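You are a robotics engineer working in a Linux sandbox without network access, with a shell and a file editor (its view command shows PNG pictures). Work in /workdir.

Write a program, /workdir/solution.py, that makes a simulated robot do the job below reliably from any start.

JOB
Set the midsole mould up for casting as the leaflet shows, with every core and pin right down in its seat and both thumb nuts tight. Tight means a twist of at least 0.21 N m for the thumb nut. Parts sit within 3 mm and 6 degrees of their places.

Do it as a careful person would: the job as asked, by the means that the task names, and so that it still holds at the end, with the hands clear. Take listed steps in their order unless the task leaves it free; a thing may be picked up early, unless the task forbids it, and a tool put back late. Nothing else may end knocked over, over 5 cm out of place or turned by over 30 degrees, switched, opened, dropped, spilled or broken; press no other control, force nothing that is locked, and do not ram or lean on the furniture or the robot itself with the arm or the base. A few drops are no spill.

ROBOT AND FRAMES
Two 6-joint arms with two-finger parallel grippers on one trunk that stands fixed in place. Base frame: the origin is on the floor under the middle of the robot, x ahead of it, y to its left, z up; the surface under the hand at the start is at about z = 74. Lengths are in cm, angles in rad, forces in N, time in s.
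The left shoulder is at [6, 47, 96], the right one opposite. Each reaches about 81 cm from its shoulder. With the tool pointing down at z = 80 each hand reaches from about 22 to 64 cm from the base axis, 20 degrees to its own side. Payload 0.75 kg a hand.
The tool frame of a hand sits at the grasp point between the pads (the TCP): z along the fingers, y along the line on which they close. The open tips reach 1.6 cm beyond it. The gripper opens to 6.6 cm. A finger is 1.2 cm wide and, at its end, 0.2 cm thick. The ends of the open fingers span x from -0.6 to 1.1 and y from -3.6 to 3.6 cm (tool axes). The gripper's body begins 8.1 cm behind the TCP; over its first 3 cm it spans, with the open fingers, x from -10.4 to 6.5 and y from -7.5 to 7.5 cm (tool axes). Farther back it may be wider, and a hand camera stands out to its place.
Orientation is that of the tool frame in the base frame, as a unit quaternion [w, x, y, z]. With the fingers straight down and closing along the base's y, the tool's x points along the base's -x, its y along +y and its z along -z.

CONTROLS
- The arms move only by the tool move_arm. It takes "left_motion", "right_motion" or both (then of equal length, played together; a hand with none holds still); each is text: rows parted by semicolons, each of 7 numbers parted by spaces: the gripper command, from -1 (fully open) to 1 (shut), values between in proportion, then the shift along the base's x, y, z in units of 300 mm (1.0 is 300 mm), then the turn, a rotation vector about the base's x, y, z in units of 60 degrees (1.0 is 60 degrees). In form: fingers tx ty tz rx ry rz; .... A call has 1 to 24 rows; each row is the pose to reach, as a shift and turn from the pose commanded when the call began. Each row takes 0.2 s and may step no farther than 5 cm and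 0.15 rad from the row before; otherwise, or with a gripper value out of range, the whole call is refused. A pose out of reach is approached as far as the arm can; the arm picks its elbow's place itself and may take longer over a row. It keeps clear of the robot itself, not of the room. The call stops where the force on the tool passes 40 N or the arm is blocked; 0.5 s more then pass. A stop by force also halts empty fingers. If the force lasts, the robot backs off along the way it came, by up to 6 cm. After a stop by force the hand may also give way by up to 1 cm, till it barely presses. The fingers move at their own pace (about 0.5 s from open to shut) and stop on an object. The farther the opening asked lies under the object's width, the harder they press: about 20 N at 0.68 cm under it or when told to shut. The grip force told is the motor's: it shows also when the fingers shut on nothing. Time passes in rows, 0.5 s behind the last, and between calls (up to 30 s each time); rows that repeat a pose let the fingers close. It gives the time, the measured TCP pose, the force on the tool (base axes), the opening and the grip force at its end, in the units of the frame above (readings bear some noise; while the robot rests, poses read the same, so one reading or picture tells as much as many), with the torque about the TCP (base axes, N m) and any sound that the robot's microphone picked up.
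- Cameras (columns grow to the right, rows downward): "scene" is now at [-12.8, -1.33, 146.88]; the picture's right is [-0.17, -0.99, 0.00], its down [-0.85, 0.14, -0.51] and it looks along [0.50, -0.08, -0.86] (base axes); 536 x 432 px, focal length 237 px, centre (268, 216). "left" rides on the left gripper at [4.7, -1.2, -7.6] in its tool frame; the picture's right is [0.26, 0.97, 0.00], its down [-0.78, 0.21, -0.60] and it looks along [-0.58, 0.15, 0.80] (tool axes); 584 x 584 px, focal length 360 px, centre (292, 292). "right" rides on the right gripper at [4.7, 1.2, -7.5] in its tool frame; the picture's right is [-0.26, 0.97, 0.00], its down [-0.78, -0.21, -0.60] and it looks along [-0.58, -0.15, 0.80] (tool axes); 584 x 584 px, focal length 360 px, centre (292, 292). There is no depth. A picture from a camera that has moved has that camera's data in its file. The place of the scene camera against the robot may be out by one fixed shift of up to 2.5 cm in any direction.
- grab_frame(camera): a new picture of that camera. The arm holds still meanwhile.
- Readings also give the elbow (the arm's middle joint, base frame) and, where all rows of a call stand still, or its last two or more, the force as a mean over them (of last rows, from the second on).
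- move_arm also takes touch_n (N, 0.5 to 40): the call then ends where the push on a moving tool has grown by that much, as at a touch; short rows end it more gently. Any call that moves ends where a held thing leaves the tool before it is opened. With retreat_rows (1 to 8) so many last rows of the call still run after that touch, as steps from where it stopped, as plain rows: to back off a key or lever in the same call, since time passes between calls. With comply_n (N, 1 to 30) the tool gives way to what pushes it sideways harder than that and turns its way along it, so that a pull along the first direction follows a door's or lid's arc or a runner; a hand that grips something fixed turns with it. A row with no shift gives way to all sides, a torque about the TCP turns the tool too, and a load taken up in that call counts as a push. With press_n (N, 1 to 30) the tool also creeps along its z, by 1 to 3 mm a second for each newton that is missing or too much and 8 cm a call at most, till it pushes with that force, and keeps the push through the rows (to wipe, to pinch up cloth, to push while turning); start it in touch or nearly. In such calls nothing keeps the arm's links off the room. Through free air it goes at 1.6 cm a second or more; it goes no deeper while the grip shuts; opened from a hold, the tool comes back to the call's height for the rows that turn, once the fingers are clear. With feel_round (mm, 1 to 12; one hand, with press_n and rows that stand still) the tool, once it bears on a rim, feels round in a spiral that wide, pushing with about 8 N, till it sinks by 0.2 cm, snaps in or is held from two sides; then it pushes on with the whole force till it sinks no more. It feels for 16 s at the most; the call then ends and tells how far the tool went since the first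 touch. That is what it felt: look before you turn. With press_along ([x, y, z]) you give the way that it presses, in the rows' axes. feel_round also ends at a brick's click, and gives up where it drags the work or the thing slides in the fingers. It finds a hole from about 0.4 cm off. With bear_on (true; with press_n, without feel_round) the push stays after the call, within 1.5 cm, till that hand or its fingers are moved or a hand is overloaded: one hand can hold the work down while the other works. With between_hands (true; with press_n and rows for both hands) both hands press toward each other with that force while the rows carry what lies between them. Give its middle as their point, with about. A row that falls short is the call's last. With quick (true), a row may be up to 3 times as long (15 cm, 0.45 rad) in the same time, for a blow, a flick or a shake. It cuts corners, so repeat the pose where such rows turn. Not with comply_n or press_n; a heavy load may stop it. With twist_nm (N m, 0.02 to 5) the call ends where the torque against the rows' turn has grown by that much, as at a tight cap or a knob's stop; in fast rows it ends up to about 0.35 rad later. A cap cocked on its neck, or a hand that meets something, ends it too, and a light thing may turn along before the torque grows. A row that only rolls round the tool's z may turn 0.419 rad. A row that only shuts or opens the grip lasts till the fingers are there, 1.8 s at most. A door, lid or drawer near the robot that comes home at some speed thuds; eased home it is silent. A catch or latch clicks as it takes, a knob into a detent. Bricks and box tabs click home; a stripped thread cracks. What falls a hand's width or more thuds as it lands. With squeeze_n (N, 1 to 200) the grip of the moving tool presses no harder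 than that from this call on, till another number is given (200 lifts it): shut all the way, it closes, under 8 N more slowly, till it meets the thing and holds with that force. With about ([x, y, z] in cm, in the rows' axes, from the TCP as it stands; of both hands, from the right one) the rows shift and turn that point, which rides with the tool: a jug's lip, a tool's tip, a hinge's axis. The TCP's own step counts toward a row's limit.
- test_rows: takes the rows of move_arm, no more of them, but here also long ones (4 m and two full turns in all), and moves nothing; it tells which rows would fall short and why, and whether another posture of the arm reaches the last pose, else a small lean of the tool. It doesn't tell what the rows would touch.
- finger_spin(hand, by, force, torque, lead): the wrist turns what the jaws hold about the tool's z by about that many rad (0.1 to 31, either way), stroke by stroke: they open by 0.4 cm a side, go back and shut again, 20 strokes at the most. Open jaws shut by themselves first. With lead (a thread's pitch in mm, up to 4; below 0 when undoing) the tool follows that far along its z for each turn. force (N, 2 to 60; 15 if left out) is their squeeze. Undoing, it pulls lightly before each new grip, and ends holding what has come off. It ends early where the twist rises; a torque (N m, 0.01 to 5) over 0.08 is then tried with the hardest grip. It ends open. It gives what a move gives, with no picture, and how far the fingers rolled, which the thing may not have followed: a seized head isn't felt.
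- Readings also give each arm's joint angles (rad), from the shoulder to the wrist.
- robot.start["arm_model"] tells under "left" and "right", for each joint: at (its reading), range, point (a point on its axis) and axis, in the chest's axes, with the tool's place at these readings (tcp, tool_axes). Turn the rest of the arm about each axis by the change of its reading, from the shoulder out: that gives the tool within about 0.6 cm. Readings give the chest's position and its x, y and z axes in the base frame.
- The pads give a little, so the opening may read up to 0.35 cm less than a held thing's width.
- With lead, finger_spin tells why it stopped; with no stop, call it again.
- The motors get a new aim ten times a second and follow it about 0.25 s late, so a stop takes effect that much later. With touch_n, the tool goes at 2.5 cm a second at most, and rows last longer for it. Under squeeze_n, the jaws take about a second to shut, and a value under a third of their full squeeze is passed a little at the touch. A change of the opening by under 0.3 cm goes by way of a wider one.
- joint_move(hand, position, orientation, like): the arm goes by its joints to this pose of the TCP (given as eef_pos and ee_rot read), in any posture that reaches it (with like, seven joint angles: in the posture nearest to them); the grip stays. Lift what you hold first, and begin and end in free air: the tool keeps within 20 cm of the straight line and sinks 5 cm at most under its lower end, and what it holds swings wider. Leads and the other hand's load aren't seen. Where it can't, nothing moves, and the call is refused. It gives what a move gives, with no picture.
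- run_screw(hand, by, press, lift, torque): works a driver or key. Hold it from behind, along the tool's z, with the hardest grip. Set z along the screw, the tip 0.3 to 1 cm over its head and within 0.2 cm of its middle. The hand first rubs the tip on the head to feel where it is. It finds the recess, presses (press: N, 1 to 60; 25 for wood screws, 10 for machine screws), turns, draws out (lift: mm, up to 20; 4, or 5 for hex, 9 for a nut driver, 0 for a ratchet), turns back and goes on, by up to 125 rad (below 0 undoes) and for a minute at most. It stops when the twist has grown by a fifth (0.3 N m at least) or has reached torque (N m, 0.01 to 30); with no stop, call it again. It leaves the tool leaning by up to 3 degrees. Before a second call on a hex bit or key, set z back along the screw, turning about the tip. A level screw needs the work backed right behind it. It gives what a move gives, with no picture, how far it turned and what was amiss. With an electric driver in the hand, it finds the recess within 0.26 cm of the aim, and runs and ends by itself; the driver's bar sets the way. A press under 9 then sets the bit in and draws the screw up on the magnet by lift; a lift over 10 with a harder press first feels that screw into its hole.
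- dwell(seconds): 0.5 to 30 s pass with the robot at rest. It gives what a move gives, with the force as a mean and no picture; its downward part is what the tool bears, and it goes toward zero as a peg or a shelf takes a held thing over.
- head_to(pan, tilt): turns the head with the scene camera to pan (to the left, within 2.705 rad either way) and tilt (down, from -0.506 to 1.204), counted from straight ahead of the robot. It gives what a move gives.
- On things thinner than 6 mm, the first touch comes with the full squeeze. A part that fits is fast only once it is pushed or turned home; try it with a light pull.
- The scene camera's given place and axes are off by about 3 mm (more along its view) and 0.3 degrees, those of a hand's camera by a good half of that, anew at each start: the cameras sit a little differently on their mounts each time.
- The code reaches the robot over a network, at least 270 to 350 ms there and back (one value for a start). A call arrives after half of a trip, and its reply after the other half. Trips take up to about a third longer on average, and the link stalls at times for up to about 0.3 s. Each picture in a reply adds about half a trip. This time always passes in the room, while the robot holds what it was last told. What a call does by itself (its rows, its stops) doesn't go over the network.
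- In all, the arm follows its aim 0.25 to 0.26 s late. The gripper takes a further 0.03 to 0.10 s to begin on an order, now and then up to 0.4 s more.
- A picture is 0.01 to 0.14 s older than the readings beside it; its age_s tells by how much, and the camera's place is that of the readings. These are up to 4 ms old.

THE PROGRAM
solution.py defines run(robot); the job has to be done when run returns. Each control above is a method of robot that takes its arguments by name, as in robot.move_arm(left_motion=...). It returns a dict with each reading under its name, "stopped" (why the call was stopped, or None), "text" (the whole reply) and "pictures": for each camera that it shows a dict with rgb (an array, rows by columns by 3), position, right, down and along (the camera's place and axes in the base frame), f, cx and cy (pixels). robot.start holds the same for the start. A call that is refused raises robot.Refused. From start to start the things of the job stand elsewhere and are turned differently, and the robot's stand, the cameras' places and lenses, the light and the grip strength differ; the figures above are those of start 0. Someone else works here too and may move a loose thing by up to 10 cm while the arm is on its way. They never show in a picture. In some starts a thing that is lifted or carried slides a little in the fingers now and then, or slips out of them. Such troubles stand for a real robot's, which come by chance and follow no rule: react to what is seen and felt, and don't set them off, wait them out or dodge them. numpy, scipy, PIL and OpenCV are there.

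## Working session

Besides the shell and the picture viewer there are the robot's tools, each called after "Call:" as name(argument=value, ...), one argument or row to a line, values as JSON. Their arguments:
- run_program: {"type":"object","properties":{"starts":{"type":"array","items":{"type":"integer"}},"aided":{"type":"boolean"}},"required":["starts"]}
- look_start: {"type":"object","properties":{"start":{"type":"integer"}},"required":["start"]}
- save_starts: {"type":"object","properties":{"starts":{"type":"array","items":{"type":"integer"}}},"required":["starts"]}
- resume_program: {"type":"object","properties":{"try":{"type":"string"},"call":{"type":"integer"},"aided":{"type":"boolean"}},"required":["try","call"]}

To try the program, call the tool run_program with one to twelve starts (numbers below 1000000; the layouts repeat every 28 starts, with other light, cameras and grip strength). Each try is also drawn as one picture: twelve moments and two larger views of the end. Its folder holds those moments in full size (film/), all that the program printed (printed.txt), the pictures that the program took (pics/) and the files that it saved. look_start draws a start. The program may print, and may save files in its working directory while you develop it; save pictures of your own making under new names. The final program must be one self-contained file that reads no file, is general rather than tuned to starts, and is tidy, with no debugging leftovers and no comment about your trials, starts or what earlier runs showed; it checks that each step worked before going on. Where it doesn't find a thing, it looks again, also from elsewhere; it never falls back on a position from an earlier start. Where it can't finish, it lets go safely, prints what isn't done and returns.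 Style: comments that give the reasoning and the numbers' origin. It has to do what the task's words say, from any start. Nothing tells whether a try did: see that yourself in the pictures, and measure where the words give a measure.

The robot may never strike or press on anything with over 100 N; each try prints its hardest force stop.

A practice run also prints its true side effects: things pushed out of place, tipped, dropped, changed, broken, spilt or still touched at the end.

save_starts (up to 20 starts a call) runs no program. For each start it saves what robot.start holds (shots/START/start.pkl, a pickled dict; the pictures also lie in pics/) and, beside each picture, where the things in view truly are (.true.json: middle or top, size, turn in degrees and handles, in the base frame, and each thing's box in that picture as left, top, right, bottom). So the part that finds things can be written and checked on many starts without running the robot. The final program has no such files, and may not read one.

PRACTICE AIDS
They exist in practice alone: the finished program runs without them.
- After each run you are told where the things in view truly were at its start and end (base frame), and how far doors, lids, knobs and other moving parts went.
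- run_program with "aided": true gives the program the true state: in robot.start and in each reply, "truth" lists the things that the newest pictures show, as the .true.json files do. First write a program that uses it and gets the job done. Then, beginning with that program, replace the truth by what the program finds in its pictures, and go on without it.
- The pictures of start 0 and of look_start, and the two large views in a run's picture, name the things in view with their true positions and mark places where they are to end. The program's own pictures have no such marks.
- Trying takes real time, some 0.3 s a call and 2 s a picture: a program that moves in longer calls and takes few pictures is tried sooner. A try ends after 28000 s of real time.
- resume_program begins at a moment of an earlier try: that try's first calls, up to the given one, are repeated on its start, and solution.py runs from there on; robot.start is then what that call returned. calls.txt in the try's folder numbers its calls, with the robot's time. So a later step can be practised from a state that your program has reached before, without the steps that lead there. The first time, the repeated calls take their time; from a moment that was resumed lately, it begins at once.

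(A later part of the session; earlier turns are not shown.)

```bash
cd /workdir; ls; ls src dev runs; wc -l src/* dev/*
```

```text
dev
pics
runs
shots
solution.py
src
start0
view
dev:
a3.py
ba.py
ba1.py
ba2.py
ba3.py
base0.py
build.py
e1.py
e2.py
e3.py
e4.py
e5.py
er1.py
er2.py
er3.py
err.pkl
g1.py
g2.py
k1.py
kin.py
lib.py
models.py
mont.py
mould.json
mv.py
plate.json
r1.py
r2.py
spy.py
t1.py
t2.py
t3.py
t4.py
t4b.py
t5.py
t6.py
t7.py
trk.py
x0.py
x1.py
x2.py
x3.py
x4.py
x5.py
x6.py

runs:
002_start1
004_start0
005_start0
006_start0
006_start1
007_start0
007_start11
007_start4
008_start11
009_start0
009_start11
010_start0
011_start0
012_start0
013_start0
014_start0
015_start0
016_start20
017_start20

src:
00_head.py
10_solids.py
20_shapes.py
25_parts.py
30_vision.py
40_arm.py
    84 src/00_head.py
   126 src/10_solids.py
    91 src/20_shapes.py
    74 src/25_parts.py
   188 src/30_vision.py
   271 src/40_arm.py
    10 dev/a3.py
    39 dev/ba.py
    11 dev/ba1.py
    17 dev/ba2.py
    43 dev/ba3.py
    25 dev/base0.py
     7 dev/build.py
    19 dev/e1.py
    18 dev/e2.py
    15 dev/e3.py
    39 dev/e4.py
    14 dev/e5.py
    19 dev/er1.py
    19 dev/er2.py
    12 dev/er3.py
   354 dev/err.pkl
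    16 dev/g1.py
    21 dev/g2.py
     6 dev/k1.py
    55 dev/kin.py
    33 dev/lib.py
    47 dev/models.py
    16 dev/mont.py
     0 dev/mould.json
    14 dev/mv.py
     0 dev/plate.json
    18 dev/r1.py
    23 dev/r2.py
    50 dev/spy.py
    26 dev/t1.py
    15 dev/t2.py
     6 dev/t3.py
    40 dev/t4.py
    40 dev/t4b.py
    28 dev/t5.py
    38 dev/t6.py
    12 dev/t7.py
   101 dev/trk.py
    64 dev/x0.py
    15 dev/x1.py
    20 dev/x2.py
    13 dev/x3.py
    15 dev/x4.py
    17 dev/x5.py
    31 dev/x6.py
  2275 total
```

```bash
cd /workdir; cat src/00_head.py src/10_solids.py src/20_shapes.py src/25_parts.py
```

```text
"""Sets the midsole mould up for casting, in the order of its leaflet.

Lengths are in cm and angles in rad. A pose is a 4 x 4 matrix; a twist is a shift and a rotation vector.
"""
import cv2
import numpy as np
from scipy.interpolate import CubicSpline
from scipy.spatial import ConvexHull
from scipy.spatial.transform import Rotation


# ---------------------------------------------------------------- poses

UP = np.array([0.0, 0.0, 1.0])


def unit(v):
    v = np.asarray(v, float)
    return v / np.maximum(np.linalg.norm(v, axis=-1, keepdims=True), 1e-9)


def rotm(vector):
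    return cv2.Rodrigues(np.array(vector, float))[0]


def rotv(matrix):
    return Rotation.from_matrix(matrix).as_rotvec()


def wrap(angle, period=2 * np.pi):
    return (angle + period / 2) % period - period / 2


def pose(place=(0, 0, 0), rotation=np.eye(3)):
    T = np.eye(4)
    T[:3, :3], T[:3, 3] = rotation, place
    return T


def upright(place, yaw=0.0):
    return pose(place, rotm(UP * yaw))


def inv(T):
    return pose(-T[:3, :3].T @ T[:3, 3], T[:3, :3].T)


def apply(T, points):
    return np.asarray(points, float) @ T[:3, :3].T + T[:3, 3]


def raised(T, height):
    return pose(UP * height) @ T


def twist(x):
    return pose(x[:3], rotm(x[3:]))


def untwist(T):
    return np.r_[T[:3, 3], rotv(T[:3, :3])]


def adjoint(T):
    """Turns a small twist in T's own frame into the same twist in the frame that T is given in."""
    R = T[:3, :3]
    return np.block([[R, np.cross(T[:3, 3], R.T).T], [np.zeros((3, 3)), R]])


def between(A, B, share):
    turn = rotv(B[:3, :3] @ A[:3, :3].T)
    return pose(A[:3, 3] + share * (B[:3, 3] - A[:3, 3]), rotm(share * turn) @ A[:3, :3])


def yaw_of(T):
    return np.arctan2(T[1, 0], T[0, 0])


def lean_of(T):
    return np.arccos(np.clip(T[2, 2], -1, 1))


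def spread(*deviations):
    return np.diag(np.square(np.array(deviations, float)))


# ---------------------------------------------------------------- solids and their edges

class Solid:
    """A convex body. It serves as an obstacle, as a thing that hides others and as an outline to look for."""

    def __init__(self, points, planes=None):
        self.points = np.asarray(points, float)
        if planes is None:
            planes = np.unique(ConvexHull(self.points).equations.round(4), axis=0)
        self.planes = planes
        self.middle = (self.points.min(0) + self.points.max(0)) / 2
        self.radius = np.linalg.norm(self.points - self.middle, axis=1).max()

    def at(self, T):
        normals = self.planes[:, :3] @ T[:3, :3].T
        return Solid(apply(T, self.points), np.c_[normals, self.planes[:, 3] - normals @ T[:3, 3]])

    def blunted(self):
        """The eight-sided prism round an upright body; it is quicker to test against."""
        angle = np.arange(8) * np.pi / 4
        normals = np.vstack([np.c_[np.cos(angle), np.sin(angle), np.zeros(8)], UP, -UP])
        return Solid(self.points[::max(1, len(self.points) // 32) | 1],
                     np.c_[normals, -(self.points @ normals.T).max(0)])

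    def gap(self, points):
        """Distance to the surface: below 0 inside, and somewhat too small off the corners."""
        return (points @ self.planes[:, :3].T + self.planes[:, 3]).max(-1)

    def hit(self, eye, rays, margin=0.0):
        """At which multiple of each ray from the eye the body begins (infinite where it is missed)."""
        height = self.planes[:, :3] @ eye + self.planes[:, 3] - margin
        slope = rays @ self.planes[:, :3].T
        reach = -height / np.where(np.abs(slope) < 1e-9, 1e-9, slope)
        enter = np.where(slope < 0, reach, 0).max(-1)
        leave = np.where(slope >= 0, reach, np.inf).min(-1)
        return np.where(enter < leave, enter, np.inf)

    def hides(self, points, eye, margin=0.0):
        return self.hit(eye, points - eye, margin) < 1

    def outline(self, eye, colour, step=0.12, weight=1.0, either=False):
        """The silhouette from the eye, as edges. The colour is stronger inside it."""
        ahead = unit(self.middle - eye)
        across = unit(np.cross(ahead, [0.31, 0.57, 0.13]))
        rays = self.points - eye
        flat = rays @ np.c_[across, np.cross(ahead, across)] / (rays @ ahead)[:, None]
        order = cv2.convexHull(flat.astype(np.float32), returnPoints=False)[:, 0]
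        order = np.r_[order, order[0]]
        run = np.r_[0, np.cumsum(np.linalg.norm(np.diff(flat[order], axis=0), axis=1))]
        marks = np.arange(0, run[-1], step / np.linalg.norm(self.middle - eye))
        side = np.searchsorted(run, marks, side="right") - 1
        start, along = self.points[order[side]], np.diff(self.points[order], axis=0)[side]
        points = start + along * ((marks - run[side]) / np.diff(run)[side])[:, None]
        return edges(points, unit(along), unit(self.middle - points), colour, weight, either)


def box(x, y, z):
    return Solid([(a, b, c) for a in x for b in y for c in z])


def lathe(profile, oval=1.0, sides=48):
    """A round body from (radius, height) pairs; oval is its width as a share of its length."""
    angle = np.arange(sides) * 2 * np.pi / sides
    return Solid(np.vstack([np.c_[r * np.cos(angle), oval * r * np.sin(angle), np.full(sides, z)]
                            for r, z in profile]))


# Mixes of red, green and blue that set each thing off. All are linear, so blur doesn't shift an edge. The bench is
# green, so grey leans on red; the green core is set off by having far less red than the bench has.
GREY = np.array([0.6, 0.1, 0.3])
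RED = np.array([1.0, -0.7, -0.3])
YELLOW = np.array([0.9, 0.1, -1.0])
BLUE = np.array([-0.3, -0.7, 1.0])
GREEN = np.array([-1.5, 1.0, 0.0])


def edges(points, along, toward, colour=GREY, weight=1.0, either=False):
    """A table of edge points: place (0:3), direction (3:6), the side on which the colour is stronger (6:9), that
    colour (9:12), weight (12), and whether either side may be the stronger one (13)."""
    count = len(points)
    columns = [np.broadcast_to(np.asarray(c, float), (count, 3)) for c in (points, along, toward, colour)]
    return np.column_stack(columns + [np.full(count, weight), np.full(count, float(either))])


def ring(x, y, z, a, b=None, count=16, outward=1, **style):
    b = a if b is None else b
    angle = np.arange(count) * 2 * np.pi / count
    cos, sin, zero = np.cos(angle), np.sin(angle), np.zeros(count)
    return edges(np.c_[x + a * cos, y + b * sin, z + zero], unit(np.c_[-a * sin, b * cos, zero]),
                 outward * unit(np.c_[b * cos, a * sin, zero]), **style)


def line(start, end, toward, count, **style):
    start, end = np.array(start, float), np.array(end, float)
    share = (np.arange(count)[:, None] + 0.5) / count
    return edges(start + share * (end - start), unit(end - start), toward, **style)


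def frame(x, y, z, step, outward=1, **style):
    """The edges of a level rectangle."""
    nx, ny = (max(2, round((side[1] - side[0]) / step)) for side in (x, y))
    return np.vstack([line((x[0], y[k], z), (x[1], y[k], z), (0, sign * outward, 0), nx, **style)
                      for k, sign in ((0, -1), (1, 1))] +
                     [line((x[k], y[0], z), (x[k], y[1], z), (sign * outward, 0, 0), ny, **style)
                      for k, sign in ((0, -1), (1, 1))])


def facing(table, eye, least):
    """The edges whose stronger side lies toward the eye (least above 0) or away from it (below 0)."""
    toward = ((eye - table[:, :3]) * table[:, 6:9]).sum(1)
    return table[toward > least if least > 0 else toward < least]


def unhidden(table, eye, solids, margin=0.1):
    for solid in solids:
        table = table[~solid.hides(table[:, :3], eye, margin)]
    return table


def edges_at(T, table):
    moved = table.copy()
    moved[:, :3] = apply(T, table[:, :3])
    moved[:, 3:6], moved[:, 6:9] = table[:, 3:6] @ T[:3, :3].T, table[:, 6:9] @ T[:3, :3].T
    return moved


# ---------------------------------------------------------------- the things of the job
# Sizes were measured on the things themselves, in pictures from several sides.

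BENCH = 74.0                # height of the bench top

# The mould's frame lies in the middle of its top face, with x toward the toe. The plate's frame is laid out alike.
MOULD_HEIGHT = 3.8
FLOOR = -0.8                # of the cavity
PLATE_THICKNESS = 0.8
GUIDE_HOLES = [(-7.8, 3.9), (8.2, -3.9), (-7.8, -3.9)]
PIN_HOLES = [(-5.0, 1.79), (0.6, 2.16), (4.7, 2.53), (-5.0, -1.94), (0.6, -2.41), (4.7, -2.33)]
STUDS = [(-11.6, 0.0), (11.6, 0.0)]
HEEL_SEAT, BALL_SEAT, ARCH_SEAT, SPRUE_HOLE = (-5.2, 0.0), (2.9, 0.0), (-1.4, -0.2), (6.6, 0.3)
CAVITY = CubicSpline(np.arange(22), [
    (-7.99, -0.01), (-7.51, 1.47), (-6.44, 2.3), (-5.21, 2.3), (-3.01, 2.05), (-1.01, 2.1), (0.46, 2.5), (2.3, 2.95),
    (4.49, 2.95), (6.31, 2.7), (7.68, 1.95), (7.98, 0.3), (7.56, -1.23), (6.54, -2.4), (4.99, -2.9), (3.0, -3.13),
    (1.0, -3.04), (-1.5, -2.73), (-4.0, -2.56), (-5.81, -2.47), (-7.35, -1.72), (-7.99, -0.01)], bc_type="periodic")

MOULD_BLOCK = box((-13.5, 13.5), (-5.5, 5.5), (-3.0, 0.0))
MOULD_BASE = box((-15.5, 15.5), (-6.5, 6.5), (-MOULD_HEIGHT, -3.0))
STUD_SOLIDS = [lathe([(0.42, 0.0), (0.42, 2.0)], sides=10).at(pose((x, y, 0))) for x, y in STUDS]
PLATE_SLAB = box((-13.2, 13.2), (-5.2, 5.2), (-PLATE_THICKNESS, 0.0))
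PLATE_HANDLE = box((-2.4, -1.2), (-2.4, 2.4), (0.0, 2.4))


def cavity_rim():
    """The rim on the side of -y; the other side looks much like the floor behind it."""
    marks = np.arange(10.5, 22.0, 0.25)
    along = unit(CAVITY(marks, 1))
    zero = np.zeros(len(marks))
    return edges(np.c_[CAVITY(marks), zero], np.c_[along, zero], np.c_[-along[:, 1], along[:, 0], zero], weight=0.3)


MOULD_TOP = np.vstack([frame((-13.5, 13.5), (-5.5, 5.5), 0, 0.45, -1), cavity_rim()] +
                      [ring(x, y, 0, 0.62, count=24) for x, y in GUIDE_HOLES])
MOULD_FLOOR = np.vstack([ring(x, y, FLOOR, 0.285, count=12) for x, y in PIN_HOLES] +
                        [ring(*HEEL_SEAT, FLOOR, 1.34, 1.14, 28), ring(*BALL_SEAT, FLOOR, 1.545, 1.44, 28),
                         frame((-2.75, -0.05), (-0.95, 0.55), FLOOR, 0.35)])
MOULD_FOOT = frame((-13.5, 13.5), (-5.5, 5.5), -3.0, 0.9, -1, weight=0.4)
PLATE_TOP = np.vstack([frame((-13.2, 13.2), (-5.2, 5.2), 0, 0.45, -1), ring(*SPRUE_HOLE, 0, 0.53),
                       ring(*HEEL_SEAT, 0, 1.44, 1.24, 28), ring(*BALL_SEAT, 0, 1.635, 1.535, 28)] +
                      [ring(x, y, 0, 0.635, count=24) for x, y in GUIDE_HOLES] +
                      [ring(x, y, 0, 0.31, count=12) for x, y in PIN_HOLES] + [ring(x, y, 0, 0.47) for x, y in STUDS])
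HANDLE_FOOT = frame((-2.4, -1.2), (-2.4, 2.4), 0, 0.5, weight=0.5)
HANDLE_TOP = frame((-2.4, -1.2), (-2.4, 2.4), 2.4, 0.5, weight=0.5)


def mould_edges(eye):
    opening = CAVITY(np.arange(0, 21, 0.25)).astype(np.float32)
    floor = MOULD_FLOOR[:, :3]
    passing = floor + (eye - floor) * (FLOOR / (FLOOR - eye[2]))
    clear = [cv2.pointPolygonTest(opening, (float(x), float(y)), True) > 0.12 for x, y, _ in passing]
    return unhidden(np.vstack([MOULD_TOP, MOULD_FLOOR[clear], facing(MOULD_FOOT, eye, -2.0)]), eye, STUD_SOLIDS)


def plate_edges(eye):
    return np.vstack([unhidden(PLATE_TOP, eye, [PLATE_HANDLE], 0.15),
                      facing(HANDLE_FOOT, eye, 0.5), facing(HANDLE_TOP, eye, -0.5)])


# ---------------------------------------------------------------- the gripper, in its tool frame

def finger_edges(width):
    """The edges of the two black fingers that show against the bench from the hand's camera."""
    tables = []
    for side in (-1, 1):
        def corner(x, out, z):
            return x, side * (width / 2 + out), z
        tables += [line(corner(-0.157, 0.02, 1.6), corner(-1.8, 0.473, -3.0), (0, -side, 0), 30),
                   line(corner(0.809, 0.315, 1.6), corner(1.449, 1.604, -1.5), (0, side, 0), 20),
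                   line(corner(-0.06, 0.02, 1.6), corner(0.71, 0.02, 1.6), (0, 0, 1), 8)]
    return np.vstack(tables)


def finger_solids(width):
    """Each finger in two pieces, from sections of (z, least x, most x, inner face, outer face)."""
    sections = [(1.6, -0.16, 0.81, 0.0, 0.32), (0.0, -0.75, 1.2, 0.1, 1.0), (-3.0, -1.8, 1.9, 0.3, 2.1),
                (-5.7, -2.9, 3.2, 0.0, 2.4), (-8.1, -2.2, 2.2, 0.0, 2.4)]
    return [Solid([(x, side * (width / 2 + out), z) for z, low, high, inner, outer in piece
                   for x in (low, high) for out in (inner, outer)])
            for side in (-1, 1) for piece in (sections[:3], sections[2:])]


def body_solids(camera_side):
    """The rail, the camera, the motor's housing and the wrist."""
    return [box((-2.5, 2.5), (-7.5, 7.5), (-10.2, -8.0)),
            box((2.5, 6.7), (1.2 * camera_side - 2.6, 1.2 * camera_side + 2.6), (-10.5, -7.0)),
            box((-10.5, -2.5), (-3.2, 3.2), (-14.0, -9.6)),
            box((-3.5, 3.5), (-3.8, 3.8), (-23.0, -10.0))]


# ---------------------------------------------------------------- the loose parts and their rack

class Kind:
    """A sort of part. Its frame lies in the middle of its foot, with x along its length.

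    body is the piece that the fingers take and stem a thinner piece below it; rim is the border of its top face
    and marks are other edges on that face. period is the turn after which it looks the same (0 if round)."""

    def __init__(self, name, colour, body, rim, stem=None, marks=None, period=0.0):
        self.name, self.colour, self.body, self.rim, self.stem, self.period = name, colour, body, rim, stem, period
        self.marks = np.zeros((0, 14)) if marks is None else marks
        self.length, self.width = np.ptp(body.points[:, :2], axis=0)
        self.neck, self.height = body.points[:, 2].min(), body.points[:, 2].max()
        self.solids = [body] if stem is None else [body, stem]
        self.hulls = [solid.blunted() for solid in self.solids]

    def edges(self, eye):
        steel = self.colour is GREY
        outline = self.body.outline(eye, self.colour, either=steel)
        if eye[2] < self.height + 0.5:
            return outline

        def frontal(table):
            """A wall seen at a grazing angle mirrors the bench, and then the rim above it looks like the outline."""
            outward = -unit(table[:, 6:9] * [1, 1, 0])
            return np.clip(((unit(eye - table[:, :3]) * outward).sum(1) - 0.2) / 0.3, 0, 1)

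        lower = (outline[:, 2] < (self.neck + self.height) / 2) & (np.abs(outline[:, 5]) < 0.7)
        outline[lower, 12] *= frontal(outline[lower])
        rim = facing(self.rim, eye, -1.0)
        crease = frontal(rim) > 0.3
        rim[:, 9:12], rim[:, 13] = np.where(crease[:, None], 0.5, self.colour), crease | steel
        rim[:, 12] = 0.6
        return np.vstack([outline[outline[:, 12] > 0.05], rim, self.marks])


def oval_core(name, colour, a, b):
    """Both ends are chamfered by 0.1 over 0.24."""
    angle = np.arange(48) * np.pi / 24
    body = Solid(np.vstack([np.c_[(a - less) * np.cos(angle), (b - less) * np.sin(angle), np.full(48, z)]
                            for less, z in ((0.1, 0.0), (0.0, 0.25), (0.0, 1.97), (0.11, 2.2))]))
    return Kind(name, colour, body, ring(0, 0, 2.2, a - 0.11, b - 0.11, 56, -1), period=np.pi)


ARCH = Kind("arch core", YELLOW, box((-1.28, 1.28), (-0.68, 0.68), (0.02, 1.28)),
            frame((-1.25, 1.25), (-0.65, 0.65), 1.3, 0.15, -1), period=np.pi)
BALL = oval_core("ball core", GREEN, 1.49, 1.39)
HEEL = oval_core("heel core", BLUE, 1.285, 1.09)
GUIDE = Kind("guide pin", GREY, lathe([(0.4, 0.0), (0.6, 0.38), (0.6, 4.02), (0.4, 4.4)], sides=32),
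             ring(0, 0, 4.4, 0.4, None, 18, -1))
NUT = Kind("thumb nut", YELLOW, lathe([(1.465, 0.5), (1.465, 1.5)]), ring(0, 0, 1.5, 1.465, None, 48, -1),
           lathe([(0.8, 0.0), (0.8, 0.5)], sides=16), ring(0, 0, 1.5, 0.42, count=24))
PIN = Kind("core pin", RED, lathe([(0.63, 2.15), (0.63, 3.37), (0.52, 3.48)], sides=32),
           ring(0, 0, 3.48, 0.52, None, 20, -1), lathe([(0.25, 0.0), (0.25, 2.15)], sides=16))
BUSH = Kind("sprue bush", YELLOW, lathe([(1.1, 0.85), (1.1, 2.2)]), ring(0, 0, 2.2, 1.1, None, 40, -1),
            lathe([(0.5, 0.0), (0.5, 0.85)], sides=16), ring(0, 0, 2.2, 0.5, count=24))

# The rack's frame lies in the middle of its top face, with x toward the end that holds the guide pins.
RACK_HEIGHT = 2.4
RACK_BLOCK = box((-9.8, 9.8), (-4.4, 4.4), (-RACK_HEIGHT, 0.0))
RACK_TABS = box((-11.8, 11.8), (-1.0, 1.0), (-RACK_HEIGHT, -1.7))
RACK_PLACES = ([(PIN, (x, y, -PIN.neck)) for x in (-7.6, -3.8, 0.0) for y in (-2.2, 2.2)] +
               [(GUIDE, (x, y, -1.6)) for x, y in ((7.6, -2.2), (7.6, 2.2), (3.8, 2.2))])
RACK_TOP = frame((-9.8, 9.8), (-4.4, 4.4), 0, 0.4)
RACK_CREASE = frame((-9.8, 9.8), (-4.4, 4.4), 0, 0.4, -1, weight=0.5)
RACK_FOOT = frame((-9.8, 9.8), (-4.4, 4.4), -RACK_HEIGHT, 0.5, weight=0.7)
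RACK_HOLE = ring(3.8, -2.2, 0, 0.55, count=24)


def rack_edges(eye):
    return np.vstack([facing(RACK_TOP, eye, -0.01), facing(RACK_FOOT, eye, 2.0), facing(RACK_CREASE, eye, -2.0),
                      RACK_HOLE])
```

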